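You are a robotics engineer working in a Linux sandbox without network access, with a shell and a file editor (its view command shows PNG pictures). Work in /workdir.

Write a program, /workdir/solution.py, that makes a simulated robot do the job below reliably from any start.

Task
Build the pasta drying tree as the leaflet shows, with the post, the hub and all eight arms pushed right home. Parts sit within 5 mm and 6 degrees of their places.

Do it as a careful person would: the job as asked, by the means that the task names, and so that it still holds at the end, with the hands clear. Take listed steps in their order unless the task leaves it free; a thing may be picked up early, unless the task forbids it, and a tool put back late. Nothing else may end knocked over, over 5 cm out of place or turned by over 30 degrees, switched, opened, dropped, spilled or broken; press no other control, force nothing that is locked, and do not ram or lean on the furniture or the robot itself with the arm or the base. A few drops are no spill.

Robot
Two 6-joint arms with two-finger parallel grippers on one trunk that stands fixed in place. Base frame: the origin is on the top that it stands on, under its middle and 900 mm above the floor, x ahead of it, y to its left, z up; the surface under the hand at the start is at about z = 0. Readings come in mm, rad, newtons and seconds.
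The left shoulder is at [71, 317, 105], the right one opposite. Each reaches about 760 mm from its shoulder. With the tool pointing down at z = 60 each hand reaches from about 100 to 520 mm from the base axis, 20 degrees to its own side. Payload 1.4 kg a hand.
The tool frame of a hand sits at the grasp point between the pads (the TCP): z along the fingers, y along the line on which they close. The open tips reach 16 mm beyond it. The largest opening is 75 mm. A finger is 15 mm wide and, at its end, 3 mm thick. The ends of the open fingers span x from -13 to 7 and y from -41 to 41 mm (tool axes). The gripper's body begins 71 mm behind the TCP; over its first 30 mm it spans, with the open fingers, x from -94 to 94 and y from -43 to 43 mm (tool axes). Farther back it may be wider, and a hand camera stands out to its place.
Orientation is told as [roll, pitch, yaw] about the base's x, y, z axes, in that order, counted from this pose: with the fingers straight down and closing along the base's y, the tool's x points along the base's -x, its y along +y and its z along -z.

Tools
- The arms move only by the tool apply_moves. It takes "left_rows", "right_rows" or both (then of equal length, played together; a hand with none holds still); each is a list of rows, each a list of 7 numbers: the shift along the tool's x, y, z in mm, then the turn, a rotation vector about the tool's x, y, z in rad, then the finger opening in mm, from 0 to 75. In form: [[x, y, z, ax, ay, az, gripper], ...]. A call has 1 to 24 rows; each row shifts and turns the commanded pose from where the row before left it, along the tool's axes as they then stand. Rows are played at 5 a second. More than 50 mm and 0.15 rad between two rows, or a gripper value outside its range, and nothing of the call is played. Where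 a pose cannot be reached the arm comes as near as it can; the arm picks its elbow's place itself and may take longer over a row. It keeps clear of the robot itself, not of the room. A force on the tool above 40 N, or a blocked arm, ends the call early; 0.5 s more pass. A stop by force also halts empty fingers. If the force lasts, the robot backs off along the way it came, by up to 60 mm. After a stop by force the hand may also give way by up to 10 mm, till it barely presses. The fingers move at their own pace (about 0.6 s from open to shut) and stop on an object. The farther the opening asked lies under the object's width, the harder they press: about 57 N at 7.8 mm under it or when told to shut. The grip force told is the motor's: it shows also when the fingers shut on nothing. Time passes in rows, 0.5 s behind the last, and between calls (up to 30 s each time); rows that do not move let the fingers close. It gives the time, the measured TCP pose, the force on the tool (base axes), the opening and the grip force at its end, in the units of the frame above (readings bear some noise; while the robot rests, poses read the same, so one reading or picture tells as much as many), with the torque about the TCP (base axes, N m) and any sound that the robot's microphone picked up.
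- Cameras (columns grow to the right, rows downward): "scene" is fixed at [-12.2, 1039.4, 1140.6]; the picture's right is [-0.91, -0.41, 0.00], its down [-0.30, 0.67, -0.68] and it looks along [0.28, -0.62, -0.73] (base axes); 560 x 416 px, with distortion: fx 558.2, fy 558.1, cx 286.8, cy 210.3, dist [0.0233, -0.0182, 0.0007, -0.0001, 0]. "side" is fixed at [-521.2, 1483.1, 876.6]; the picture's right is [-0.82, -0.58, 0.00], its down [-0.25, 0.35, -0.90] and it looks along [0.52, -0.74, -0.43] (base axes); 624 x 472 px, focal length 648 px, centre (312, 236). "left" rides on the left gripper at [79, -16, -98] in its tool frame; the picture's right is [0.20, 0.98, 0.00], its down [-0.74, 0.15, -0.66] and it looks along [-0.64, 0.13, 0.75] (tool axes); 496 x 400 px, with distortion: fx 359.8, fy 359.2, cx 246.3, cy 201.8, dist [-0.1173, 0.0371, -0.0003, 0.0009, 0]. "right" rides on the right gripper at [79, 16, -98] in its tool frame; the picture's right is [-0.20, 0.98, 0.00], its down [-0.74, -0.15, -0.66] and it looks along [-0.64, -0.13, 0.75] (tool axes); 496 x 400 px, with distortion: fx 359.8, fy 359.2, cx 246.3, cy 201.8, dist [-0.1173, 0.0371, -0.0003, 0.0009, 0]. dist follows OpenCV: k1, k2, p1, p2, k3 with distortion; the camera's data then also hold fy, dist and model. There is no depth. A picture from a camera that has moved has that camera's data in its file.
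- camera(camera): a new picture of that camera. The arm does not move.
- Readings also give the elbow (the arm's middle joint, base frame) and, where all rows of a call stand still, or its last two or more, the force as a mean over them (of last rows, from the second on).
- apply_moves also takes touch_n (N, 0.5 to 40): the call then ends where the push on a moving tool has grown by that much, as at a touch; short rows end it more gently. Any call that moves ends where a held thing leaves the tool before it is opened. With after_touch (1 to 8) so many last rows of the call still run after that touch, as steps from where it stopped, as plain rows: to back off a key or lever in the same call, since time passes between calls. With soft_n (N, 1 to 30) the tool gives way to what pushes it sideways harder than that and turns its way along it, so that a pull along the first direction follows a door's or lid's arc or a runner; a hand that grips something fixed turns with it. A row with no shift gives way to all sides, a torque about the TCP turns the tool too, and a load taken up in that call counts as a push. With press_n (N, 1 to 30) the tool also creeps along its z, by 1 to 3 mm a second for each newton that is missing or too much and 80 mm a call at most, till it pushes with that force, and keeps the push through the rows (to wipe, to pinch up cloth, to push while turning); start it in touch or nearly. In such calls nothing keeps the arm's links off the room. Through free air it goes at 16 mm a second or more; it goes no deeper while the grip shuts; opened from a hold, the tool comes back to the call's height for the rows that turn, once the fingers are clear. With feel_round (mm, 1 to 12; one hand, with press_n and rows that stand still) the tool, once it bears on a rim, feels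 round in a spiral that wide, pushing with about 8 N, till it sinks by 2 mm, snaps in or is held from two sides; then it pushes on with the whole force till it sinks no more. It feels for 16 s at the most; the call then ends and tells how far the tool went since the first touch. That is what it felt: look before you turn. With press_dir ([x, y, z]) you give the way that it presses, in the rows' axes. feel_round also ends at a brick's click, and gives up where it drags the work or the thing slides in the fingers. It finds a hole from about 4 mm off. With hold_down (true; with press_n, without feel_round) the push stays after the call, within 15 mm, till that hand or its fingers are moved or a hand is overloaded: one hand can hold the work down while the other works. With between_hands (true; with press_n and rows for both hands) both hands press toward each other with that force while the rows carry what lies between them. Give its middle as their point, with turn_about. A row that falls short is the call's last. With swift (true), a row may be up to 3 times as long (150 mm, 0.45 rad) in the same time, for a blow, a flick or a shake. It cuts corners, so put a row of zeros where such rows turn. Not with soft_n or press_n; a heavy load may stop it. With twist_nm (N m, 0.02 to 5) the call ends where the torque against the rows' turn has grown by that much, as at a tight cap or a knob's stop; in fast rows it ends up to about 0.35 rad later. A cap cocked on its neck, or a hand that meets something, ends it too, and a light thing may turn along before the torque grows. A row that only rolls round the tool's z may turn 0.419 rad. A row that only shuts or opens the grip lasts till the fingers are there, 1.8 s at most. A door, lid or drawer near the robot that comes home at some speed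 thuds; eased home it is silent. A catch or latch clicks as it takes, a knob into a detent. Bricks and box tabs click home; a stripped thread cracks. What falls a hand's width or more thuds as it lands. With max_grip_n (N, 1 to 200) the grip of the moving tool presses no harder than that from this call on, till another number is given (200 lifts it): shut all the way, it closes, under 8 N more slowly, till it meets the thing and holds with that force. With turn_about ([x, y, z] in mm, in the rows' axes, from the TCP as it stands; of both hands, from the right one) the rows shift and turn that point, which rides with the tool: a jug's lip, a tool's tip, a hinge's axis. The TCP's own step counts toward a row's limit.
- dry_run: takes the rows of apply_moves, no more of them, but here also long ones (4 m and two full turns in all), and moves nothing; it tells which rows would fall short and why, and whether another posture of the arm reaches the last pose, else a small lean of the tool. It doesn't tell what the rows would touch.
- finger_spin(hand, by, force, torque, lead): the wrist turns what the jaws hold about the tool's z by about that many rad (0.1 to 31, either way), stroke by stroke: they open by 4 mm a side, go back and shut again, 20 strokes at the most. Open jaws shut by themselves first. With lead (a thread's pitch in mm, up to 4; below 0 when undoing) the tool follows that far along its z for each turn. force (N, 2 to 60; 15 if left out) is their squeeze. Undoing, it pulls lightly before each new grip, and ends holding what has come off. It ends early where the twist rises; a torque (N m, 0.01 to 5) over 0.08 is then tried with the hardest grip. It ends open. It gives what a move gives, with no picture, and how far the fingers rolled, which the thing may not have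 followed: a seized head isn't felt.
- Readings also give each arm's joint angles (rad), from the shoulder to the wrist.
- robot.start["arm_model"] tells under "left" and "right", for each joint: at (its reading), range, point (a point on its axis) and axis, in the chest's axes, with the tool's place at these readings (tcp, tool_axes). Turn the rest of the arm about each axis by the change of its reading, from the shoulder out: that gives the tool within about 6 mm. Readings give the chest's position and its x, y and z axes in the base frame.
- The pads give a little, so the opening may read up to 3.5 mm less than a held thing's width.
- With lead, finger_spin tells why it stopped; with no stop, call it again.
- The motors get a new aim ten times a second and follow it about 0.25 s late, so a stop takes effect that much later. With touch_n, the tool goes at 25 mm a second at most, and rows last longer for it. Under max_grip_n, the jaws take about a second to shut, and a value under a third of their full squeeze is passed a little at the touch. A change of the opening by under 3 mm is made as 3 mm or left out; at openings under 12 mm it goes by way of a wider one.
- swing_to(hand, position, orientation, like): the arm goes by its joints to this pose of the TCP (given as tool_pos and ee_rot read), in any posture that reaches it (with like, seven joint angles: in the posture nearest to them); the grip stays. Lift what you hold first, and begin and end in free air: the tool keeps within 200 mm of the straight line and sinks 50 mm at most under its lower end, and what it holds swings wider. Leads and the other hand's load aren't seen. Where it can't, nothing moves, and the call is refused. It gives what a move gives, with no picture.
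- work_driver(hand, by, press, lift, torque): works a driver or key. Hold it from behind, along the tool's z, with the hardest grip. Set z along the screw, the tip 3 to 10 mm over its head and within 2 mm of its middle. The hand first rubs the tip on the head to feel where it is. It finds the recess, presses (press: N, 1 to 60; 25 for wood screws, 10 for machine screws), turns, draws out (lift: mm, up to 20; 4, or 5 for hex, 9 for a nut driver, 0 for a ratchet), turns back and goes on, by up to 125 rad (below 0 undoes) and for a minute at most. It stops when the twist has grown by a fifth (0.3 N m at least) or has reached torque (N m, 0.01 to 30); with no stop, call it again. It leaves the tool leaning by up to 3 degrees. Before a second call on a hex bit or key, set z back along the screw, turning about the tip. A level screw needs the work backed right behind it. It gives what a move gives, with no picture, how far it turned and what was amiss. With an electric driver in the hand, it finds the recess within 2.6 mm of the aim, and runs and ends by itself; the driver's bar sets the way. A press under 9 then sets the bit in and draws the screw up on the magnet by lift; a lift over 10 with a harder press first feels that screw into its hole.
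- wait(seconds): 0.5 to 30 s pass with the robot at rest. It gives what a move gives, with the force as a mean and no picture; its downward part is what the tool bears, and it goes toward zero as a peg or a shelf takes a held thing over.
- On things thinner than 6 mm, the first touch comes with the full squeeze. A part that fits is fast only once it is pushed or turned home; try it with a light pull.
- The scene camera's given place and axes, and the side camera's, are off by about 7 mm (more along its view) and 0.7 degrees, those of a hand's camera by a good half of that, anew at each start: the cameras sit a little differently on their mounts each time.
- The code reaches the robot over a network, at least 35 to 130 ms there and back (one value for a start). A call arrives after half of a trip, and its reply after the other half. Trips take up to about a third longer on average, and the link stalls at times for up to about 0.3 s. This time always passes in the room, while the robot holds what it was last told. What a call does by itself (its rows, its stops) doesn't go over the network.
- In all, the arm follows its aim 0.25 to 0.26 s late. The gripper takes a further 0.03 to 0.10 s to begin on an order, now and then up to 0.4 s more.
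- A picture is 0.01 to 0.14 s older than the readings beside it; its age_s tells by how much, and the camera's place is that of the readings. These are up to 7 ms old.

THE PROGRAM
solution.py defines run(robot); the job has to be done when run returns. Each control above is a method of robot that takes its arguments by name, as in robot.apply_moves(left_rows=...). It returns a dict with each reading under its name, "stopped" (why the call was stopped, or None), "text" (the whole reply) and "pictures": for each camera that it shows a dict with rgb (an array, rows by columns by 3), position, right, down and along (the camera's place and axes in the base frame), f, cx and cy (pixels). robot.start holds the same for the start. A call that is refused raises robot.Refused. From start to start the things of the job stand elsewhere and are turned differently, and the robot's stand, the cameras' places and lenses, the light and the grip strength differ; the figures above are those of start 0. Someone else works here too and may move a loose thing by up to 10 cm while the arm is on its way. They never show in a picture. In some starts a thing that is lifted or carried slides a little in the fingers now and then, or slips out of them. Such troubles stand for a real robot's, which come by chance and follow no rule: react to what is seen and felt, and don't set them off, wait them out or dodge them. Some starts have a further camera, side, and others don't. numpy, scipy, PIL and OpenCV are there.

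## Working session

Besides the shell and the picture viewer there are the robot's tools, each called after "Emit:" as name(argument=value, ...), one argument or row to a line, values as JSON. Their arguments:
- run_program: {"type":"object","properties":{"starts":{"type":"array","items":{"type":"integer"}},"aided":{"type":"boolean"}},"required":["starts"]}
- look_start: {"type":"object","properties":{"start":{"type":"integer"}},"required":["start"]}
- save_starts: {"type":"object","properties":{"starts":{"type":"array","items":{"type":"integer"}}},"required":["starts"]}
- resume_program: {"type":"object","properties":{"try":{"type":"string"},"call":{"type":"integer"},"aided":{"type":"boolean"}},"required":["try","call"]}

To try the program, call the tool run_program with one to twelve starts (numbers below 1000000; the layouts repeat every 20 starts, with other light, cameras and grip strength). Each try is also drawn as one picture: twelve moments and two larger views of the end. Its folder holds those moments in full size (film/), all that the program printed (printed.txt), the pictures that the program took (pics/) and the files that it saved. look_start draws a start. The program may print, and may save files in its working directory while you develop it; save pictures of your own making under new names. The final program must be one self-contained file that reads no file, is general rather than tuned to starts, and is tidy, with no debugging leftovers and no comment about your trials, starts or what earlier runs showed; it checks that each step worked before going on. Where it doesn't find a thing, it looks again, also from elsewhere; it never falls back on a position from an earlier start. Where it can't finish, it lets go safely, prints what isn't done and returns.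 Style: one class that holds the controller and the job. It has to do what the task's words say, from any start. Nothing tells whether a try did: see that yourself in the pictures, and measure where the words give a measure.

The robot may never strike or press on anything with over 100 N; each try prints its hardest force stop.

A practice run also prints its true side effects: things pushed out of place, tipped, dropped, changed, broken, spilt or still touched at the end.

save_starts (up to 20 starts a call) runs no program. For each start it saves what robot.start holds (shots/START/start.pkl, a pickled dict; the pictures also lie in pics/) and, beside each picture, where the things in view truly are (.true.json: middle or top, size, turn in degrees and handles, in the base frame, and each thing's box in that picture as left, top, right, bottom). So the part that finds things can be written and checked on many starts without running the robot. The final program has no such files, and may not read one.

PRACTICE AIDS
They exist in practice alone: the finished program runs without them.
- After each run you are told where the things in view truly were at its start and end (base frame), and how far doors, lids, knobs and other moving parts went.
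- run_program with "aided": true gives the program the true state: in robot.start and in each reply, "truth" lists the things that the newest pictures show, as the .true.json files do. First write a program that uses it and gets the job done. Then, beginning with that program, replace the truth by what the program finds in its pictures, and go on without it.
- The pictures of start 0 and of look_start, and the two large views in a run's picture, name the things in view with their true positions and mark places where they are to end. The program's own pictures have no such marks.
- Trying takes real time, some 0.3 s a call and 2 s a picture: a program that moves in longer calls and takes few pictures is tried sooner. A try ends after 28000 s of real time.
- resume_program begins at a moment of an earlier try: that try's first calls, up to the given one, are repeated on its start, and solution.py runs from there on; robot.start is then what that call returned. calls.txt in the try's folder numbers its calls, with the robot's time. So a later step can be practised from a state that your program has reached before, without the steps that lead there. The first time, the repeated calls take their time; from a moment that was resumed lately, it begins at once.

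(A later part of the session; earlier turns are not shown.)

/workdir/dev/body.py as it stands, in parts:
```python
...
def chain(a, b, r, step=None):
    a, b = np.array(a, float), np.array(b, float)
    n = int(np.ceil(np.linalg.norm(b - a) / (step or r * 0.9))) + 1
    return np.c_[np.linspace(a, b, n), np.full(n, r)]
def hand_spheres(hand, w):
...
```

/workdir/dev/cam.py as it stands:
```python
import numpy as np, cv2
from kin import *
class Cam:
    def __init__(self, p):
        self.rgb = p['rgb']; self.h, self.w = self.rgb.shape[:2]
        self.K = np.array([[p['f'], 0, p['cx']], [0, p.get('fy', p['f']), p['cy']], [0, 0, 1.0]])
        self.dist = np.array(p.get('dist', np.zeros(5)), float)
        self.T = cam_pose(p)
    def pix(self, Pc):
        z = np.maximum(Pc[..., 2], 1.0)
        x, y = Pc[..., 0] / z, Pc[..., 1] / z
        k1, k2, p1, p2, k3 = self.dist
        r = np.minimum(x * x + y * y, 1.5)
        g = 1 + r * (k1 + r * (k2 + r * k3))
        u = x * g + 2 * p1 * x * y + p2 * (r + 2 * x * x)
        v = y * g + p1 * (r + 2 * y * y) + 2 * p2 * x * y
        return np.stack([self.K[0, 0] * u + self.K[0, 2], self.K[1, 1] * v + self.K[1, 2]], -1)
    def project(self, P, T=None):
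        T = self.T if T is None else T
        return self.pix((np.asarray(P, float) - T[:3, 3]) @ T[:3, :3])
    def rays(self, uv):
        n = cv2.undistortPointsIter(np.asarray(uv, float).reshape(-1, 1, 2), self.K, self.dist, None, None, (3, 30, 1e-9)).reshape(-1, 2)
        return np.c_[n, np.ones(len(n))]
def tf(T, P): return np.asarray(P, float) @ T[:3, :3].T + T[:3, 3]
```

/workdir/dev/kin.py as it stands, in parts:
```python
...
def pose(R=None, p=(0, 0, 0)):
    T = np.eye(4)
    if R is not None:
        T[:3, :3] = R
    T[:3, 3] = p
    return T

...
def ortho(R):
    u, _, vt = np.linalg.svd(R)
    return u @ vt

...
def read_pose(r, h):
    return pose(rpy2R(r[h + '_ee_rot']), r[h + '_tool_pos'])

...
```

```bash
cd /workdir; cat > dev/k2.py <<'EOF'
import numpy as np
from types import SimpleNamespace as Rec
from body import *
AXES = (2, 1, 1, 1, 2, 0)
FLANGE = np.array([[0, 0, 1.0], [0, 1, 0], [-1, 0, 0]])
def spin(axis, a):
    a = np.asarray(a, float); T = np.zeros(a.shape + (4, 4)); i, j = (axis + 1) % 3, (axis + 2) % 3
    T[..., axis, axis] = T[..., 3, 3] = 1
    T[..., i, i] = T[..., j, j] = np.cos(a); T[..., j, i] = np.sin(a); T[..., i, j] = -np.sin(a)
    return T
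def frames(A, q):
    q = np.asarray(q, float); T = np.eye(4); out = []
    for k in range(6):
        T = T @ A.links[k] @ spin(AXES[k], q[..., k]); out.append(T)
    return out + [T @ A.links[6]]
def solve(A, T):
    W = T @ inv(A.links[6]); c = W[..., :3, 3] - A.links[0][:3, 3]
    az = np.arctan2(c[..., 1], c[..., 0]); R = (spin(2, -az) @ W)[..., :3, :3]; t = R[..., 0]
    yaw = np.arcsin(np.clip(t[..., 1], -1, 1)); pitch = np.arctan2(-t[..., 2], t[..., 0])
    l1, l2, l3 = (A.links[k][0, 3] for k in (2, 3, 4))
    r = np.hypot(c[..., 0], c[..., 1]) - A.links[1][0, 3] - l3 * np.cos(pitch); z = c[..., 2] + l3 * np.sin(pitch)
    cs = (r * r + z * z - l1 * l1 - l2 * l2) / (2 * l1 * l2); bend = np.arccos(np.clip(cs, -1, 1))
    sh = -np.arctan2(z, r) - np.arctan2(l2 * np.sin(bend), l1 + l2 * np.cos(bend))
    R = (spin(2, -yaw) @ spin(1, -pitch))[..., :3, :3] @ R
    return np.stack([az, sh, bend, pitch - sh - bend, yaw, np.arctan2(R[..., 2, 1], R[..., 1, 1])], -1)
def make(start, hand):
    m = start['arm_model'][hand]; C = np.array(start['chest axes']).T; c = np.array(start['chest position'])
    pt = np.array(m['point'])[JI] @ C.T + c; ax = np.array(m['axis'])[JI] @ C.T
    T = pose(ortho(C @ np.array(m['tool_axes']).T), C @ m['tcp'] + c)
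    W = pt[5] + ax[5] * ((pt[4] - pt[5]) @ ax[5]); n = np.linalg.norm
    off = FLANGE @ T[:3, :3].T @ (T[:3, 3] - W)
    A = Rec(name=hand, links=[pose(None, [*pt[0][:2], pt[1][2]])] + [pose(None, [d, 0, 0]) for d in (n(pt[1][:2] - pt[0][:2]), n(pt[2] - pt[1]), n(pt[3] - pt[2]), n(W - pt[3]), 0)] + [pose(FLANGE, off)])
    q = solve(A, T); F = frames(A, q)
    sg = np.sign([F[k][:3, AXES[k]] @ ax[k] for k in range(6)])
    A.lim = np.sort(q[:, None] + sg[:, None] * (np.array(m['range'])[JI] - np.array(m['at'])[JI][:, None]), 1)
    A.q0 = q
    l1, l2 = A.links[2][0, 3], A.links[3][0, 3]
    knee = [l2 - 245 * 245 / l2, 0, 245 * 60 / l2]
    A.balls = [chain([0, 0, -85], [15, 0, 0], 45), chain([40, 0, 0], [l1, 0, 0], 38), np.vstack([chain([0, 0, 0], knee, 42), chain(knee, [l2, 0, 0], 34)]),
               np.vstack([chain([0, -12, 0], [0, 12, 0], 36), chain([74, 0, 45], [74, 0, 62], 37), chain([35, 0, 0], [74, 0, 0], 36)])]
    return A
def balls(A, q, w):
    F = frames(A, q); H = hand_spheres(A.name, w)
    return [(np.einsum('...ij,nj->...ni', F[k][..., :3, :3], B[:, :3]) + F[k][..., None, :3, 3], B[:, 3]) for k, B in list(enumerate(A.balls)) + [(6, H)]]
def slack(A, q): return np.minimum(q - A.lim[:, 0], A.lim[:, 1] - q).min(-1)
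def seg(P, r, a, b, R):
    d = b - a; t = np.clip((P - a) @ d / (d @ d), 0, 1)
    return (np.linalg.norm(P - a - t[..., None] * d, axis=-1) - r - R).min(-1)
EOF
cat > dev/st1.py <<'EOF'
import sys; sys.path.insert(0,'/workdir/dev')
from k2 import *
import pickle
np.set_printoptions(suppress=True,precision=1,linewidth=190)
s=pickle.load(open('shots/0/start.pkl','rb'))
AR={h:make(s,h) for h in ('left','right')}
for h,A in AR.items(): print(np.degrees(A.lim).T,np.degrees(A.q0),[L[:3,3] for L in A.links], (frames(A,A.q0)[6]-read_pose(s,h))[:3,3])
Z=272
def grasp(u,a,phi):
    # tool rotation for rod direction u (towards inner tip) = cos a x + sin a z ; phi=0: tool points down-ish
    v=np.cross([0,0,-1.],u); v/=np.linalg.norm(v); y=rot(u*phi)@v; n=np.cross(u,y)
    R=np.c_[np.cos(a)*u-np.sin(a)*n,y,np.sin(a)*u+np.cos(a)*n]
    return R
for tree in [(325,170),(325,270),(275,270),(380,60)]:
  c=np.array([*tree,Z],float)
  for h,A in AR.items():
    print(tree,h)
    for psi in range(0,360,15):
        o=np.array([np.cos(np.radians(psi)),np.sin(np.radians(psi)),0]); txt=''
        for a in (-45,-30,-15,0,15,30,135,150,165,180,195):
            C=[(phi,d) for phi in range(-180,180,15) for d in (55,85,120,150)]
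            T=np.array([[pose(grasp(-o,np.radians(a),np.radians(phi)),c+o*(18+d+b)) for b in (0,45)] for phi,d in C])
            q=solve(A,T); ok=slack(A,q).min(1)>0.1
            if ok.any():
                B=balls(A,q[ok],12); P=np.concatenate([b[0] for b in B],-2); r=np.concatenate([b[1] for b in B])
                cl=np.minimum(seg(P,r,c*[1,1,0],c+[0,0,30],14),seg(P,r,c-[0,0,1],c,41)+6)
                for k in range(1,8): cl=np.minimum(cl,seg(P,r,c,c+190*rot([0,0,k*np.pi/4])@o,6))
                n=len(B[4][1]); cl=np.minimum(cl,seg(P[...,:-n,:],r[:-n],c,c+235*o,6))
                U=np.concatenate([B[0][0],B[1][0]],-2); ru=np.r_[B[0][1],B[1][1]]
                cl=np.minimum(cl,(np.linalg.norm(B[4][0][...,None,:]-U[...,None,:,:],axis=-1)-B[4][1][:,None]-ru).min((-1,-2)))
                good=np.array(C)[ok][cl.min(1)>12]
                if len(good): txt+=' a%d:%d'%(a,len(good))
        if txt: print('   ',psi,txt)
EOF
time python3 dev/st1.py
```

```text
[[-173.  -178.   -11.8  -74.2  -88.  -118. ]
 [ 148.    28.   161.2  101.8   88.   118. ]] [ 56.9 -88.3  87.8  90.1   0.5  56.6] [array([ 60. , 299.8, 104.9]), array([19.9,  0. ,  0. ]), array([264.,   0.,   0.]), array([252.3,   0. ,   0. ]), array([74.,  0.,  0.]), array([0., 0., 0.]), array([166.3,   0. , -44. ])] [ 0.  -0.2 -0.2]
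[[-148.  -178.   -11.8  -74.2  -88.  -118. ]
 [ 173.    28.   161.2  101.8   88.   118. ]] [  0.2 -65.1  58.9  95.8   0.3   0.5] [array([  60. , -300.2,  104.9]), array([20.,  0.,  0.]), array([264.,   0.,   0.]), array([252.3,   0. ,   0. ]), array([74.,  0.,  0.]), array([0., 0., 0.]), array([166.3,   0. , -44. ])] [ 0.2 -0.3 -0. ]
(325, 170) left
    15  a-30:1
    30  a-30:3 a-15:7 a0:3
    45  a-30:3 a-15:8 a0:6 a15:2
    60  a-30:4 a-15:9 a0:9 a15:7 a30:1
    75  a-30:3 a-15:9 a0:11 a15:9 a30:6 a165:1 a180:2 a195:1
    90  a-30:3 a-15:8 a0:11 a15:11 a30:8 a150:1 a165:4 a180:4 a195:1
    105  a-15:3 a0:10 a15:11 a30:10 a135:2 a150:5 a165:6 a180:2
    120  a15:4 a30:5 a135:5 a150:5 a165:5
    135  a135:8 a150:4
    150  a135:6
    165  a135:6
    180  a135:5 a150:7
    195  a0:4 a15:7 a30:5 a135:3 a150:5 a165:6 a180:1
    210  a-15:4 a0:9 a15:9 a30:7 a135:1 a150:3 a165:6 a180:4 a195:1
    225  a-15:7 a0:10 a15:8 a30:5 a165:3 a180:4 a195:1
    240  a-30:1 a-15:7 a0:8 a15:6 a30:1 a180:1
    255  a-30:1 a-15:7 a0:5 a15:4
    270  a-15:6 a0:2
    285  a-15:4
(325, 170) right
    15  a180:1
    135  a0:1
    150  a-15:3 a0:7 a15:9 a30:5 a165:2 a180:1
    165  a-15:3 a0:7 a15:9 a30:9 a135:6 a150:5 a165:3 a180:1
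    180  a-15:4 a0:8 a15:13 a30:14 a135:12 a150:9 a165:4 a180:1
    195  a0:4 a15:8 a30:14 a135:17 a150:9 a165:5 a180:1
    210  a15:2 a30:4 a135:21 a150:11 a165:5 a180:1
    225  a30:3 a135:32 a150:11 a165:2
    240  a135:36 a150:16
    255  a135:32 a150:11 a165:2
    270  a15:2 a30:3 a135:21 a150:11 a165:5 a180:1
    285  a-15:1 a0:3 a15:8 a30:13 a135:17 a150:9 a165:5 a180:1
    300  a-30:1 a-15:5 a0:8 a15:13 a30:14 a135:13 a150:9 a165:5 a180:1
    315  a-30:2 a-15:5 a0:7 a15:9 a30:9 a135:7 a150:5 a165:3 a180:1
    330  a-30:2 a-15:5 a0:7 a15:9 a30:6 a135:1 a165:3 a180:1
    345  a-30:1 a-15:2 a0:4 a15:2 a30:1
(325, 270) left
    45  a-30:3 a-15:7 a0:2
    60  a-30:4 a-15:8 a0:4
    75  a-30:3 a-15:8 a0:6 a15:4
    90  a-30:4 a-15:9 a0:10 a15:8 a30:1 a180:1
    105  a-30:3 a-15:9 a0:11 a15:9 a30:4 a165:2 a180:4 a195:1
    120  a-30:2 a-15:5 a0:9 a15:9 a30:4 a150:2 a165:4 a180:2
    135  a0:3 a15:2 a30:3 a135:2 a150:3 a165:4
    150  a135:5 a150:3
    165  a135:3
    180  a135:2
    195  a135:4 a150:1
    210  a15:2 a30:1 a135:2 a150:4 a165:3
    225  a-15:2 a0:5 a15:6 a30:2 a150:3 a165:4 a180:1
    240  a-15:6 a0:9 a15:7 a30:2 a165:2 a180:4 a195:1
    255  a-15:7 a0:8 a15:6 a180:1 a195:1
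    270  a-15:6 a0:5 a15:4
    285  a-15:6 a0:2
    300  a-30:1 a-15:5 a0:1
(325, 270) right
    15  a15:1
    120  a15:1
    135  a0:1 a165:2 a180:1
    150  a-30:1 a-15:2 a0:6 a15:4 a30:4 a135:3 a150:1 a180:1
    165  a-15:1 a0:6 a15:9 a30:11 a135:4 a150:2
    180  a-15:3 a0:7 a15:11 a30:13 a135:10 a150:4 a165:2
    195  a-15:1 a0:5 a15:8 a30:15 a135:14 a150:7 a165:3 a180:1
    210  a0:2 a15:2 a30:5 a135:17 a150:8 a165:2
    225  a30:3 a135:21 a150:7
    240  a135:36 a150:3
    255  a135:35 a150:5
    270  a30:3 a135:19 a150:8 a165:1
    285  a0:2 a15:4 a30:7 a135:17 a150:8 a165:2
    300  a-15:3 a0:7 a15:9 a30:15 a135:13 a150:6 a165:3 a180:1
    315  a-30:1 a-15:4 a0:7 a15:11 a30:13 a135:9 a150:4 a165:2
    330  a-30:1 a-15:2 a0:6 a15:9 a30:10 a135:3 a150:1
    345  a-15:3 a0:3 a30:1 a150:1 a165:1 a180:2 a195:1
(275, 270) left
    45  a0:1
    60  a-30:3 a-15:8 a0:2
    75  a-30:2 a-15:5
    90  a-30:2 a-15:5
    105  a-30:3 a-15:5 a0:1 a195:1
    120  a-30:2 a-15:2 a0:1 a165:1
    135  a150:1
    210  a150:1
    225  a-15:2 a0:1 a165:1
    240  a-15:4 a0:1 a195:1
    255  a-15:4
    270  a-15:4
    285  a-30:1 a-15:6 a0:1
(275, 270) right
    0  a165:2 a180:1 a195:1
    135  a0:1 a180:1
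    150  a-30:1 a0:4 a15:2 a30:3 a150:1
    165  a-15:1 a0:6 a15:9 a30:9 a135:3 a150:1
    180  a-15:3 a0:7 a15:10 a30:13 a135:9 a150:5 a165:3 a180:1
    195  a-15:2 a0:7 a15:9 a30:15 a135:13 a150:5 a165:3 a180:1
    210  a0:2 a15:4 a30:7 a135:17 a150:9 a165:3
    225  a15:2 a30:3 a135:20 a150:9 a165:2
    240  a30:3 a135:35 a150:5
    255  a135:36 a150:4
    270  a30:3 a135:22 a150:9 a165:1
    285  a0:1 a15:2 a30:6 a135:17 a150:9 a165:3
    300  a-15:1 a0:6 a15:11 a30:14 a135:13 a150:8 a165:3 a180:1
    315  a-30:2 a-15:4 a0:7 a15:9 a30:13 a135:9 a150:5 a165:3 a180:1
    330  a-30:2 a-15:4 a0:8 a15:10 a30:11 a135:4 a150:2 a165:1
    345  a-30:1 a-15:2 a0:5 a15:3 a30:3 a135:1
(380, 60) left
    0  a-30:2
    15  a-30:2 a-15:3 a0:1
    30  a-30:2 a-15:6 a0:5 a15:3
    45  a-30:3 a-15:8 a0:7 a15:7 a30:4
    60  a-30:3 a-15:9 a0:10 a15:9 a30:8 a150:1 a165:4 a180:4 a195:1
    75  a-30:3 a-15:9 a0:11 a15:13 a30:12 a135:3 a150:6 a165:7 a180:4 a195:1
    90  a-15:4 a0:10 a15:13 a30:14 a135:13 a150:9 a165:7 a180:4
    105  a0:2 a15:6 a30:11 a135:16 a150:11 a165:7 a180:1
    120  a30:3 a135:20 a150:13 a165:7
    135  a135:26 a150:13
    150  a135:28 a150:11
    165  a30:2 a135:21 a150:13 a165:5
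    180  a15:5 a30:12 a135:17 a150:12 a165:7 a180:1
    195  a-15:3 a0:10 a15:13 a30:15 a135:13 a150:9 a165:7 a180:4
    210  a-15:7 a0:11 a15:13 a30:11 a135:4 a150:8 a165:7 a180:4 a195:1
    225  a-15:7 a0:10 a15:10 a30:6 a150:1 a165:4 a180:4 a195:1
    240  a-15:6 a0:6 a15:5 a30:1
    255  a-15:4 a0:3 a15:1
    270  a-15:1
(380, 60) right
    0  a-30:1
    120  a-15:2 a0:4 a15:1
    135  a-15:3 a0:7 a15:6 a30:2 a165:1 a180:1
    150  a-15:5 a0:8 a15:9 a30:9 a135:2 a150:4 a165:3 a180:3 a195:1
    165  a-15:6 a0:11 a15:13 a30:14 a135:12 a150:9 a165:7 a180:4
    180  a-15:1 a0:7 a15:11 a30:16 a135:16 a150:9 a165:7 a180:2
    195  a15:2 a30:5 a135:20 a150:13 a165:7 a180:1
    210  a30:3 a135:27 a150:13 a165:4
    225  a135:35 a150:19
    240  a135:31 a150:15
    255  a15:1 a30:3 a135:23 a150:13 a165:6 a180:1
    270  a0:2 a15:7 a30:13 a135:17 a150:12 a165:7 a180:1
    285  a-15:5 a0:11 a15:13 a30:14 a135:13 a150:9 a165:7 a180:3
    300  a-30:3 a-15:7 a0:11 a15:11 a30:11 a135:5 a150:6 a165:6 a180:4 a195:1
    315  a-30:3 a-15:5 a0:7 a15:8 a30:7 a150:1 a165:2 a180:1 a195:1
    330  a-30:2 a-15:5 a0:7 a15:5 a30:3
    345  a-30:2 a-15:4 a0:4
real	0m50.708s
user	0m50.514s
sys	0m0.212s
```

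```bash
cd /workdir; ls; ls dev runs; wc -l dev/*.py; cat dev/kin.py dev/xp.py dev/cam.py
```

```text
dev
pics
runs
shots
solution.py
start0
tmp
dev:
__pycache__
an1.py
an2.py
an3.py
an4.py
body.py
cam.py
fit.py
k2.py
kin.py
mont.py
st1.py
xp.py

runs:
002_start4
003_start1
004_start1
005_start1
005_start9
006_start1
007_start1
   26 dev/an1.py
   44 dev/an2.py
   57 dev/an3.py
   37 dev/an4.py
   48 dev/body.py
   24 dev/cam.py
  141 dev/fit.py
   48 dev/k2.py
   90 dev/kin.py
   22 dev/mont.py
   33 dev/st1.py
   72 dev/xp.py
  642 total
import numpy as np
from scipy.spatial.transform import Rotation as Rot

DOWN = np.diag([-1.0, 1.0, -1.0])
JI = [0, 1, 3, 4, 5, 6]

def rot(v):
    v = np.asarray(v, float)
    a = np.sqrt(v @ v)
    if a < 1e-12:
        return np.eye(3)
    x, y, z = v / a
    K = np.array([[0, -z, y], [z, 0, -x], [-y, x, 0]])
    return np.eye(3) + np.sin(a) * K + (1 - np.cos(a)) * K @ K

def rotvec(R):
    return Rot.from_matrix(R).as_rotvec()

def pose(R=None, p=(0, 0, 0)):
    T = np.eye(4)
    if R is not None:
        T[:3, :3] = R
    T[:3, 3] = p
    return T

def inv(T):
    return pose(T[:3, :3].T, -T[:3, :3].T @ T[:3, 3])

def rpy2R(r):
    return Rot.from_euler('xyz', r).as_matrix() @ DOWN

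def R2rpy(R):
    return Rot.from_matrix(R @ DOWN).as_euler('xyz')

def ortho(R):
    u, _, vt = np.linalg.svd(R)
    return u @ vt

class Arm:
    def __init__(self, start, hand):
        m = start['arm_model'][hand]
        C = np.array(start['chest axes']).T
        c = np.array(start['chest position'])
        self.q0 = np.array(m['at'])[JI]
        self.lim = np.array(m['range'])[JI]
        self.pt = np.array(m['point'])[JI] @ C.T + c
        ax = np.array(m['axis'])[JI] @ C.T
        self.ax = ax / np.linalg.norm(ax, axis=1)[:, None]
        self.T0 = pose(ortho(C @ np.array(m['tool_axes']).T), C @ m['tcp'] + c)
    def frames(self, q):
        T = np.eye(4); out = []
        for i in range(6):
            R = rot(self.ax[i] * (q[i] - self.q0[i]))
            T = T @ pose(R, self.pt[i] - R @ self.pt[i])
            out.append(T)
        return out
    def fk(self, q):
        return self.frames(q)[-1] @ self.T0
    def jac(self, q):
        F = self.frames(q)
        T = F[-1] @ self.T0
        J = np.zeros((6, 6))
        for i in range(6):
            a = F[i][:3, :3] @ self.ax[i]
            p = F[i][:3, :3] @ self.pt[i] + F[i][:3, 3]
            J[:3, i] = np.cross(a, T[:3, 3] - p)
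            J[3:, i] = a
        return T, J
    def ik(self, T, q, margin=0.02, it=60):
        q = np.array(q, float)
        W = np.array([1, 1, 1, 200, 200, 200.])
        for _ in range(it):
            C, J = self.jac(q)
            e = np.r_[T[:3, 3] - C[:3, 3], rotvec(T[:3, :3] @ C[:3, :3].T)] * W
            if np.abs(e).max() < 0.02:
                break
            J = J * W[:, None]
            d = np.linalg.solve(J.T @ J + 25 * np.eye(6), J.T @ e)
            d *= min(1, 0.4 / np.abs(d).max())
            q = np.clip(q + d, self.lim[:, 0] + margin, self.lim[:, 1] - margin)
        return q, np.linalg.norm(e)

def read_pose(r, h):
    return pose(rpy2R(r[h + '_ee_rot']), r[h + '_tool_pos'])

def read_q(r, h):
    return np.array(r[h + '_joint angles'])[JI]

def cam_pose(p):
    return pose(ortho(np.array([p['right'], p['down'], p['along']]).T), p['position'])
import pickle, numpy as np
from kin import *
np.set_printoptions(suppress=True, precision=2, linewidth=170)

class X:
    """Exploration helper: keeps the commanded pose and logs everything."""
    def __init__(self, robot):
        self.robot = robot
        self.r = robot.start
        self.log = [('start', {}, robot.start)]
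        s = robot.start
        if 'arm_model' not in s:
            s = pickle.load(open('/workdir/shots/0/start.pkl', 'rb'))
        self.arm = {h: Arm(s, h) for h in ('left', 'right')}
        self.cmd = {h: read_pose(self.r, h) for h in self.arm}
        self.grip = {h: 75.0 for h in self.arm}
    def call(self, name, **kw):
        r = getattr(self.robot, name)(**kw)
        self.log.append((name, kw, r))
        if 'left_tool_pos' in r:
            self.r = r
        return r
    def save(self):
        pickle.dump(self.log, open('log.pkl', 'wb'))
    def T(self, h): return read_pose(self.r, h)
    def q(self, h): return read_q(self.r, h)
    def rows(self, h, Ts, grip=None):
        out = []
        g = self.grip[h] if grip is None else grip
        C = self.cmd[h]
        for T in Ts:
            D = inv(C) @ T
            out.append([float(v) for v in np.r_[D[:3, 3], rotvec(D[:3, :3]), g]])
            C = T
        self.cmd[h] = C; self.grip[h] = g
        return out
    def line(self, h, T, step=25, astep=0.12, grip=None, still=2, **kw):
        C = self.cmd[h]
        v = rotvec(C[:3, :3].T @ T[:3, :3]); d = T[:3, 3] - C[:3, 3]
        n = int(max(1, np.ceil(np.linalg.norm(d) / step), np.ceil(np.linalg.norm(v) / astep)))
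        Ts = [pose(C[:3, :3] @ rot(v * k / n), C[:3, 3] + d * k / n) for k in range(1, n + 1)] + [T] * still
        return self.play(h, Ts, grip, **kw)
    def play(self, h, Ts, grip=None, **kw):
        for i in range(0, len(Ts), 24):
            r = self.call('apply_moves', **{h + '_rows': self.rows(h, Ts[i:i + 24], grip)}, **kw)
            if not getattr(self, "quiet", 0) or r["stopped"]: self.rep(h)
            if r['stopped'] or any('out of reach' in k for k in r):
                print([(k, v) for k, v in r.items() if 'out of reach' in k])
                self.cmd[h] = self.T(h)
                break
        return r
    def joint(self, h, T, q=None, grip=None, still=2, **kw):
        A = self.arm[h]
        q0, _ = A.ik(self.cmd[h], self.q(h), margin=0)
        q1, e = A.ik(T, q0 if q is None else q)
        if e > 1: print('IK miss', e)
        n = 1
        while True:
            Ts = [A.fk(q0 + (q1 - q0) * k / n) for k in range(n + 1)]
            if all(np.linalg.norm((inv(a) @ b)[:3, 3]) < 30 and np.linalg.norm(rotvec((inv(a) @ b)[:3, :3])) < 0.13 for a, b in zip(Ts, Ts[1:])): break
            n += 1
        return self.play(h, Ts[1:] + [Ts[-1]] * still, grip, **kw)
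    def rep(self, h):
        r = self.r; T = self.T(h); C = self.cmd[h]
        print(len(self.log) - 1, h[0], 't', r['time_s'], 'p', T[:3, 3], 'err', T[:3, 3] - C[:3, 3], np.degrees(rotvec(T[:3, :3] @ C[:3, :3].T)), 'F', r[h + '_contact_force'], 'w', r[h + '_gripper_width'], r['stopped'] or '', [v for k, v in r.items() if 'sound' in k or 'hear' in k])
    def cam(self, c):
        return self.call('camera', camera=c)

def tool(p, yaw=0, pitch=0, roll=0):
    """pitch: degrees from straight down towards the yaw direction."""
    y, t, r = np.radians([yaw, pitch, roll])
    return pose(rot([0, 0, y]) @ rot([0, -t, 0]) @ DOWN @ rot([0, 0, r]), p)
import numpy as np, cv2
from kin import *
class Cam:
    def __init__(self, p):
        self.rgb = p['rgb']; self.h, self.w = self.rgb.shape[:2]
        self.K = np.array([[p['f'], 0, p['cx']], [0, p.get('fy', p['f']), p['cy']], [0, 0, 1.0]])
        self.dist = np.array(p.get('dist', np.zeros(5)), float)
        self.T = cam_pose(p)
    def pix(self, Pc):
        z = np.maximum(Pc[..., 2], 1.0)
        x, y = Pc[..., 0] / z, Pc[..., 1] / z
        k1, k2, p1, p2, k3 = self.dist
        r = np.minimum(x * x + y * y, 1.5)
        g = 1 + r * (k1 + r * (k2 + r * k3))
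        u = x * g + 2 * p1 * x * y + p2 * (r + 2 * x * x)
        v = y * g + p1 * (r + 2 * y * y) + 2 * p2 * x * y
        return np.stack([self.K[0, 0] * u + self.K[0, 2], self.K[1, 1] * v + self.K[1, 2]], -1)
    def project(self, P, T=None):
        T = self.T if T is None else T
        return self.pix((np.asarray(P, float) - T[:3, 3]) @ T[:3, :3])
    def rays(self, uv):
        n = cv2.undistortPointsIter(np.asarray(uv, float).reshape(-1, 1, 2), self.K, self.dist, None, None, (3, 30, 1e-9)).reshape(-1, 2)
        return np.c_[n, np.ones(len(n))]
def tf(T, P): return np.asarray(P, float) @ T[:3, :3].T + T[:3, 3]
```

```bash
cd /workdir; cat dev/fit.py dev/body.py dev/k2.py
```

```text
import numpy as np, cv2
from body import *

def lathe(profile, n=48):
    a = np.arange(n) * 2 * np.pi / n
    k = 2 / (1 + np.cos(np.pi / n))
    return np.vstack([np.c_[k * r * np.cos(a), k * r * np.sin(a), np.full(n, z)] for r, z in profile])
def bar(h, z0, z1, b=0.4):
    return np.array([[sx * x, sy * y, z] for sx in (-1, 1) for sy in (-1, 1) for x, y, z in
                     ((h - b, h - b, z0), (h, h - b, z0 + b), (h - b, h, z0 + b), (h, h - b, z1 - b), (h - b, h, z1 - b), (h - b, h - b, z1))])
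SHAPES = {
 'foot': [('wood', lathe([(78.5, 0), (80, 1.5), (80, 24.5), (78.5, 26)], 96))],
 'post': [('wood', bar(12, -110, 110)), ('wood', bar(8, -130, -110)), ('wood', bar(8, 110, 130))],
 'rod': [('wood', lathe([(5, -85), (6, -84), (6, 84), (5, 85)], 24))],
 'hub': [('wood', lathe([(37.5, 0), (39, 1.5), (39, 30.5), (37.5, 32)])), ('red', lathe([(12, 40), (14, 42), (14, 56), (13, 58.8), (10.5, 60)], 32)), ('skip', lathe([(11, 32), (11, 42)], 16))],
}
def finger_solids(w):
    out = []
    for s in (-1, 1):
        def P(rows): return np.array([[x, s * (w / 2 + t), z] for x0, x1, th, z in rows for x in (x0, x1) for t in (0, th)])
        out += [P([(-8, 2, 2.5, 16), (-14, 5, 7, -10)]), P([(-14, 5, 7, -10), (-45, 11, 24, -54), (-85, 11, 24, -71)])]
    out.append(np.array([[x, y, z] for x in (-90, 8) for y in (-50, 50) for z in (-71, -100)]))
    return out

def outline(cam, Pc, step):
    """Indices and weights of samples along the convex outline of camera-frame points."""
    n = Pc[:, :2] / np.maximum(Pc[:, 2:], 5.0)
    idx = cv2.convexHull((n * 1000).astype(np.float32), returnPoints=False)[:, 0]
    a, b = idx, np.roll(idx, -1)
    L = np.linalg.norm(n[b] - n[a], axis=1) * cam.K[0, 0]
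    c = np.r_[0, np.cumsum(L)]
    s = np.arange(step / 2, c[-1], max(step, c[-1] / 900))
    k = np.searchsorted(c, s) - 1
    t = (s - c[k]) / L[k]
    za, zb = np.maximum(Pc[a[k], 2], 5), np.maximum(Pc[b[k], 2], 5)
    t = t * za / (t * za + (1 - t) * zb)
    return a[k], b[k], t[:, None], n[idx]

def inside(poly, n):
    """Signed distance (normalised units, positive inside) of points to a convex polygon."""
    e = np.roll(poly, -1, 0) - poly
    L = np.linalg.norm(e, axis=1); ok = L > 1e-7
    nr = np.c_[-e[ok, 1], e[ok, 0]] / L[ok, None]
    return (n @ nr.T - (poly[ok] * nr).sum(1)).min(1)

def samples(cam, items, blockers=(), step=4.0, gap=2.5, bgap=7):
    """items: (shape, pose in camera frame). Returns per item local points, normals, kinds."""
    f = cam.K[0, 0]; sol = []
    for i, (name, T) in enumerate(items):
        for kind, V in SHAPES[name]:
            Pc = tf(T, V)
            if Pc[:, 2].max() < 20: continue
            if Pc[:, 2].min() < 15:
                continue
            a, b, t, poly = outline(cam, Pc, step)
            sol.append((i, kind, V[a] * (1 - t) + V[b] * t, V[b] - V[a], poly, T))
    bl = [outline(cam, B, 50)[3] for B in blockers]
    out = []
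    for j, (i, kind, P, D, _, T) in enumerate(sol):
        if kind == 'skip' or not len(P): continue
        Pc = tf(T, P); n = Pc[:, :2] / Pc[:, 2:]
        uv = cam.pix(Pc)
        ok = (uv[:, 0] > 4) & (uv[:, 0] < cam.w - 5) & (uv[:, 1] > 4) & (uv[:, 1] < cam.h - 5) & ((n * n).sum(1) < 1.4)
        if not ok.any(): continue
        for m, o in enumerate(sol):
            if m != j and not (kind == 'red' and o[1] == 'wood' and o[0] == i):
                ok &= inside(o[4], n) < -gap / f
        for poly in bl:
            ok &= inside(poly, n) < -bgap / f
        D = D / np.linalg.norm(D, axis=1)[:, None]
        d = cam.pix(tf(T, P + 0.01 * D)) - uv
        d /= np.linalg.norm(d, axis=1)[:, None] + 1e-12
        out.append((i, kind, P[ok], uv[ok], np.c_[d[:, 1], -d[:, 0]][ok]))
    return out

def search(cam, kind, uv, nr, reach):
    if not hasattr(cam, 'img'): cam.img = cam.rgb.astype(np.float32)
    s = np.arange(-reach - 3, reach + 3.01, 0.5)
    tg = np.c_[-nr[:, 1], nr[:, 0]]
    pr = 0
    for o in (-1, 0, 1):
        g = (uv[:, None] + s[None, :, None] * nr[:, None] + o * tg[:, None]).astype(np.float32)
        pr = pr + cv2.remap(cam.img, g[..., 0], g[..., 1], cv2.INTER_LINEAR, borderMode=cv2.BORDER_REPLICATE) / 3
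    R, G, B = pr[..., 0], pr[..., 1], pr[..., 2]
    if kind == 'wood': c = (R - 0.5 * G - 0.5 * B) / (R + G + B + 60) * 3
    else: c = (R - G) / (R + G + B + 60) * 3
    g = (c[:, :-4] - c[:, 4:])[:, 4:-4]; x = s[6:-6]
    k = (g * np.exp(-0.5 * (x / reach) ** 2)).argmax(1)
    strength = g[np.arange(len(k)), k]
    # half-way crossing of the colour between the two sides
    W = pr[np.arange(len(k))[:, None], k[:, None] + np.arange(1, 12)]
    a, b = W[:, :2].mean(1), W[:, -2:].mean(1)
    d = a - b
    m = ((W - b[:, None]) * d[:, None]).sum(2) / ((d * d).sum(1)[:, None] + 1e-6)
    pos = x[k] - 1.75 + 0.5 * np.clip(m[:, 2:-2], -0.1, 1.1).sum(1)
    return pos, strength, np.linalg.norm(d, axis=1)

def measure(cam, items, blockers, reach, step=4.0):
    obs = []
    for i, kind, P, uv, nr in samples(cam, items, blockers, step):
        if not len(P): continue
        pos, st, con = search(cam, kind, uv, nr, reach)
        ok = (st > 0.09) & (con > 25)
        obs.append((i, kind, P[ok], nr[ok], (uv * nr).sum(1)[ok] + pos[ok], len(P)))
    return obs

def twist(v): return pose(rot(v[3:]), v[:3])

def fit_cam(cam, world, C, blockers, reaches=(24, 16, 10, 6, 4, 3, 3), prior=(12, 0.06)):
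    C0 = C.copy()
    for reach in reaches:
        obs = measure(cam, [(n, inv(C) @ T) for n, T in world], blockers, reach)
        P = np.vstack([tf(world[o[0]][1], o[2]) for o in obs]); N = np.vstack([o[3] for o in obs]); c = np.concatenate([o[4] for o in obs])
        for it in range(5):
            def res(v): return (cam.project(P, C @ twist(v)) * N).sum(1) - c
            r = res(np.zeros(6)); J = np.array([(res(np.eye(6)[k] * 1e-4) - r) / 1e-4 for k in range(6)]).T
            s = max(0.5, reach / 3 / (1 + it))
            w = 1 / (1 + (r / s) ** 2) ** 2 / (s * s * 8)
            D = inv(C0) @ C; e = np.r_[D[:3, 3], rotvec(D[:3, :3])]; Wp = np.repeat(1 / np.array(prior) ** 2, 3)
            H = J.T @ (J * w[:, None]) + np.diag(Wp)
            C = C @ twist(-np.linalg.solve(H, J.T @ (w * r) + Wp * e))
    return C, obs, r, np.linalg.inv(H)

def truth_world(truth):
    W = []
    for t in truth:
        c = np.array(t.get('centre', [0, 0, 0]), float); n = t['name']
        if n == 'drying arm': W.append(('rod', pose(rot([0, np.pi / 2, 0]), c)))
        if n == 'drying tree post':
            W.append(('post', pose(rot([0, np.pi / 2, 0]), c))); W.append(('foot', pose(None, c + [-35, 150, -12])))
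        if n == 'drying tree hub': W.append(('hub', pose(rot([0, 0, np.radians(t['yaw'])]), c - [0, 0, 30])))
    return W

def draw(cam, items, blockers=(), sc=2):
    im = cv2.resize(cam.rgb[:, :, ::-1], None, fx=sc, fy=sc, interpolation=cv2.INTER_CUBIC)
    for i, kind, P, uv, nr in samples(cam, items, blockers):
        for p in (uv + .5) * sc - .5: cv2.circle(im, tuple(np.round(p).astype(int)), 1, (255, 0, 0), -1)
    for B in blockers:
        a, b, t, poly = outline(cam, B, 5)
        for p in (cam.pix(B[a] * (1 - t) + B[b] * t) + .5) * sc - .5: cv2.circle(im, tuple(np.round(p).astype(int)), 1, (0, 255, 255), -1)
    return im
import numpy as np
from cam import *
def chain(a, b, r, step=None):
    a, b = np.array(a, float), np.array(b, float)
    n = int(np.ceil(np.linalg.norm(b - a) / (step or r * 0.9))) + 1
    return np.c_[np.linspace(a, b, n), np.full(n, r)]
def hand_spheres(hand, w):
    sy = -1 if hand == 'left' else 1
    S = [chain([-44, 0, -180], [-44, 0, -110], 31), chain([-10, 3 * sy, -118], [70, 15 * sy, -108], 8, 12), [[86, 17 * sy, -106, 17]]]
    for y in (-28, 0, 28):
        S.append(chain([-80, y, -86], [-8, y, -86], 19, 18))
    for s in (-1, 1):
        y = s * w / 2
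        S += [[[-2, y + s * 1, 10, 6], [-3, y + s * 2, 0, 8], [-4, y + s * 3, -12, 11], [-3, y + s * 5, -27, 13], [-20, y + s * 5, -30, 11], [-3, y + s * 9, -44, 15], [-28, y + s * 8, -45, 14]],
              chain([-78, y + s * 12, -63], [-2, y + s * 13, -60], 15, 19)]
    return np.vstack(S)
class Body:
    def __init__(self, A, hand):
        self.A, self.hand = A, hand
        sh, el, wr, yw = A.pt[1], A.pt[2], A.pt[3], A.pt[4]
        lat = A.ax[1]
        fore = (wr - el) / np.linalg.norm(wr - el)
        bend = el + rot(-lat * np.arctan2(60, 245)) @ rot(lat*np.arctan2(60,245)) @ fore * 0
        f = rot(lat * np.arctan2(60, 245)) @ fore
        knee = wr - 245 * f
        roll = A.pt[5] + A.ax[5] * ((yw - A.pt[5]) @ A.ax[5])
        out = (yw - roll) / np.linalg.norm(yw - roll)
        self.links = [chain(A.pt[0] * [1, 1, 0] + [0, 0, 20], sh, 45), chain(sh, el, 38), np.vstack([chain(el, knee, 42), chain(knee, wr, 34)]),
                      np.vstack([chain(wr - 12 * lat, wr + 12 * lat, 36), chain(roll + 45 * out, roll + 62 * out, 37), chain(wr, roll, 36)])]
        self.sp = {}
    def spheres(self, q, w=75):
        F = self.A.frames(q)
        if w not in self.sp: self.sp[w] = hand_spheres(self.hand, w)
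        H = self.sp[w]
        return [np.c_[tf(F[i], L[:, :3]), L[:, 3]] for i, L in enumerate(self.links)] + [np.c_[tf(F[5] @ self.A.T0, H[:, :3]), H[:, 3]]]
def d_box(S, c, half):
    d = np.abs(S[:, :3] - c) - half
    return np.linalg.norm(np.maximum(d, 0), axis=1) + np.minimum(d.max(1), 0) - S[:, 3]
def d_seg(S, a, b, r):
    a, b = np.array(a, float), np.array(b, float); d = b - a
    t = np.clip((S[:, :3] - a) @ d / (d @ d), 0, 1)
    return np.linalg.norm(S[:, :3] - a - t[:, None] * d, axis=1) - r - S[:, 3]
def d_cyl(S, c, r, z0, z1):
    d = np.c_[np.linalg.norm(S[:, :2] - c[:2], axis=1) - r, np.abs(S[:, 2] - (z0 + z1) / 2) - (z1 - z0) / 2]
    return np.linalg.norm(np.maximum(d, 0), axis=1) + np.minimum(d.max(1), 0) - S[:, 3]
def d_ss(A, B):
    return (np.linalg.norm(A[:, None, :3] - B[None, :, :3], axis=2) - A[:, None, 3] - B[None, :, 3])
CAMT = {h: pose(ortho(np.array([[0.203 * s, 0.979, 0], [-0.738, 0.153 * s, -0.657], [-0.643, 0.133 * s, 0.754]]).T), [78.6, -16.25 * s, -97.9]) for h, s in (('left', 1), ('right', -1))}
import numpy as np
from types import SimpleNamespace as Rec
from body import *
AXES = (2, 1, 1, 1, 2, 0)
FLANGE = np.array([[0, 0, 1.0], [0, 1, 0], [-1, 0, 0]])
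def spin(axis, a):
    a = np.asarray(a, float); T = np.zeros(a.shape + (4, 4)); i, j = (axis + 1) % 3, (axis + 2) % 3
    T[..., axis, axis] = T[..., 3, 3] = 1
    T[..., i, i] = T[..., j, j] = np.cos(a); T[..., j, i] = np.sin(a); T[..., i, j] = -np.sin(a)
    return T
def frames(A, q):
    q = np.asarray(q, float); T = np.eye(4); out = []
    for k in range(6):
        T = T @ A.links[k] @ spin(AXES[k], q[..., k]); out.append(T)
    return out + [T @ A.links[6]]
def solve(A, T):
    W = T @ inv(A.links[6]); c = W[..., :3, 3] - A.links[0][:3, 3]
    az = np.arctan2(c[..., 1], c[..., 0]); R = (spin(2, -az) @ W)[..., :3, :3]; t = R[..., 0]
    yaw = np.arcsin(np.clip(t[..., 1], -1, 1)); pitch = np.arctan2(-t[..., 2], t[..., 0])
    l1, l2, l3 = (A.links[k][0, 3] for k in (2, 3, 4))
    r = np.hypot(c[..., 0], c[..., 1]) - A.links[1][0, 3] - l3 * np.cos(pitch); z = c[..., 2] + l3 * np.sin(pitch)
    cs = (r * r + z * z - l1 * l1 - l2 * l2) / (2 * l1 * l2); bend = np.arccos(np.clip(cs, -1, 1))
    sh = -np.arctan2(z, r) - np.arctan2(l2 * np.sin(bend), l1 + l2 * np.cos(bend))
    R = (spin(2, -yaw) @ spin(1, -pitch))[..., :3, :3] @ R
    return np.stack([az, sh, bend, pitch - sh - bend, yaw, np.arctan2(R[..., 2, 1], R[..., 1, 1])], -1)
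def make(start, hand):
    m = start['arm_model'][hand]; C = np.array(start['chest axes']).T; c = np.array(start['chest position'])
    pt = np.array(m['point'])[JI] @ C.T + c; ax = np.array(m['axis'])[JI] @ C.T
    T = pose(ortho(C @ np.array(m['tool_axes']).T), C @ m['tcp'] + c)
    W = pt[5] + ax[5] * ((pt[4] - pt[5]) @ ax[5]); n = np.linalg.norm
    off = FLANGE @ T[:3, :3].T @ (T[:3, 3] - W)
    A = Rec(name=hand, links=[pose(None, [*pt[0][:2], pt[1][2]])] + [pose(None, [d, 0, 0]) for d in (n(pt[1][:2] - pt[0][:2]), n(pt[2] - pt[1]), n(pt[3] - pt[2]), n(W - pt[3]), 0)] + [pose(FLANGE, off)])
    q = solve(A, T); F = frames(A, q)
    sg = np.sign([F[k][:3, AXES[k]] @ ax[k] for k in range(6)])
    A.lim = np.sort(q[:, None] + sg[:, None] * (np.array(m['range'])[JI] - np.array(m['at'])[JI][:, None]), 1)
    A.q0 = q
    l1, l2 = A.links[2][0, 3], A.links[3][0, 3]
    knee = [l2 - 245 * 245 / l2, 0, 245 * 60 / l2]
    A.balls = [chain([0, 0, -85], [15, 0, 0], 45), chain([40, 0, 0], [l1, 0, 0], 38), np.vstack([chain([0, 0, 0], knee, 42), chain(knee, [l2, 0, 0], 34)]),
               np.vstack([chain([0, -12, 0], [0, 12, 0], 36), chain([74, 0, 45], [74, 0, 62], 37), chain([35, 0, 0], [74, 0, 0], 36)])]
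    return A
def balls(A, q, w):
    F = frames(A, q); H = hand_spheres(A.name, w)
    return [(np.einsum('...ij,nj->...ni', F[k][..., :3, :3], B[:, :3]) + F[k][..., None, :3, 3], B[:, 3]) for k, B in list(enumerate(A.balls)) + [(6, H)]]
def slack(A, q): return np.minimum(q - A.lim[:, 0], A.lim[:, 1] - q).min(-1)
def seg(P, r, a, b, R):
    d = b - a; t = np.clip((P - a) @ d / (d @ d), 0, 1)
    return (np.linalg.norm(P - a - t[..., None] * d, axis=-1) - r - R).min(-1)
```

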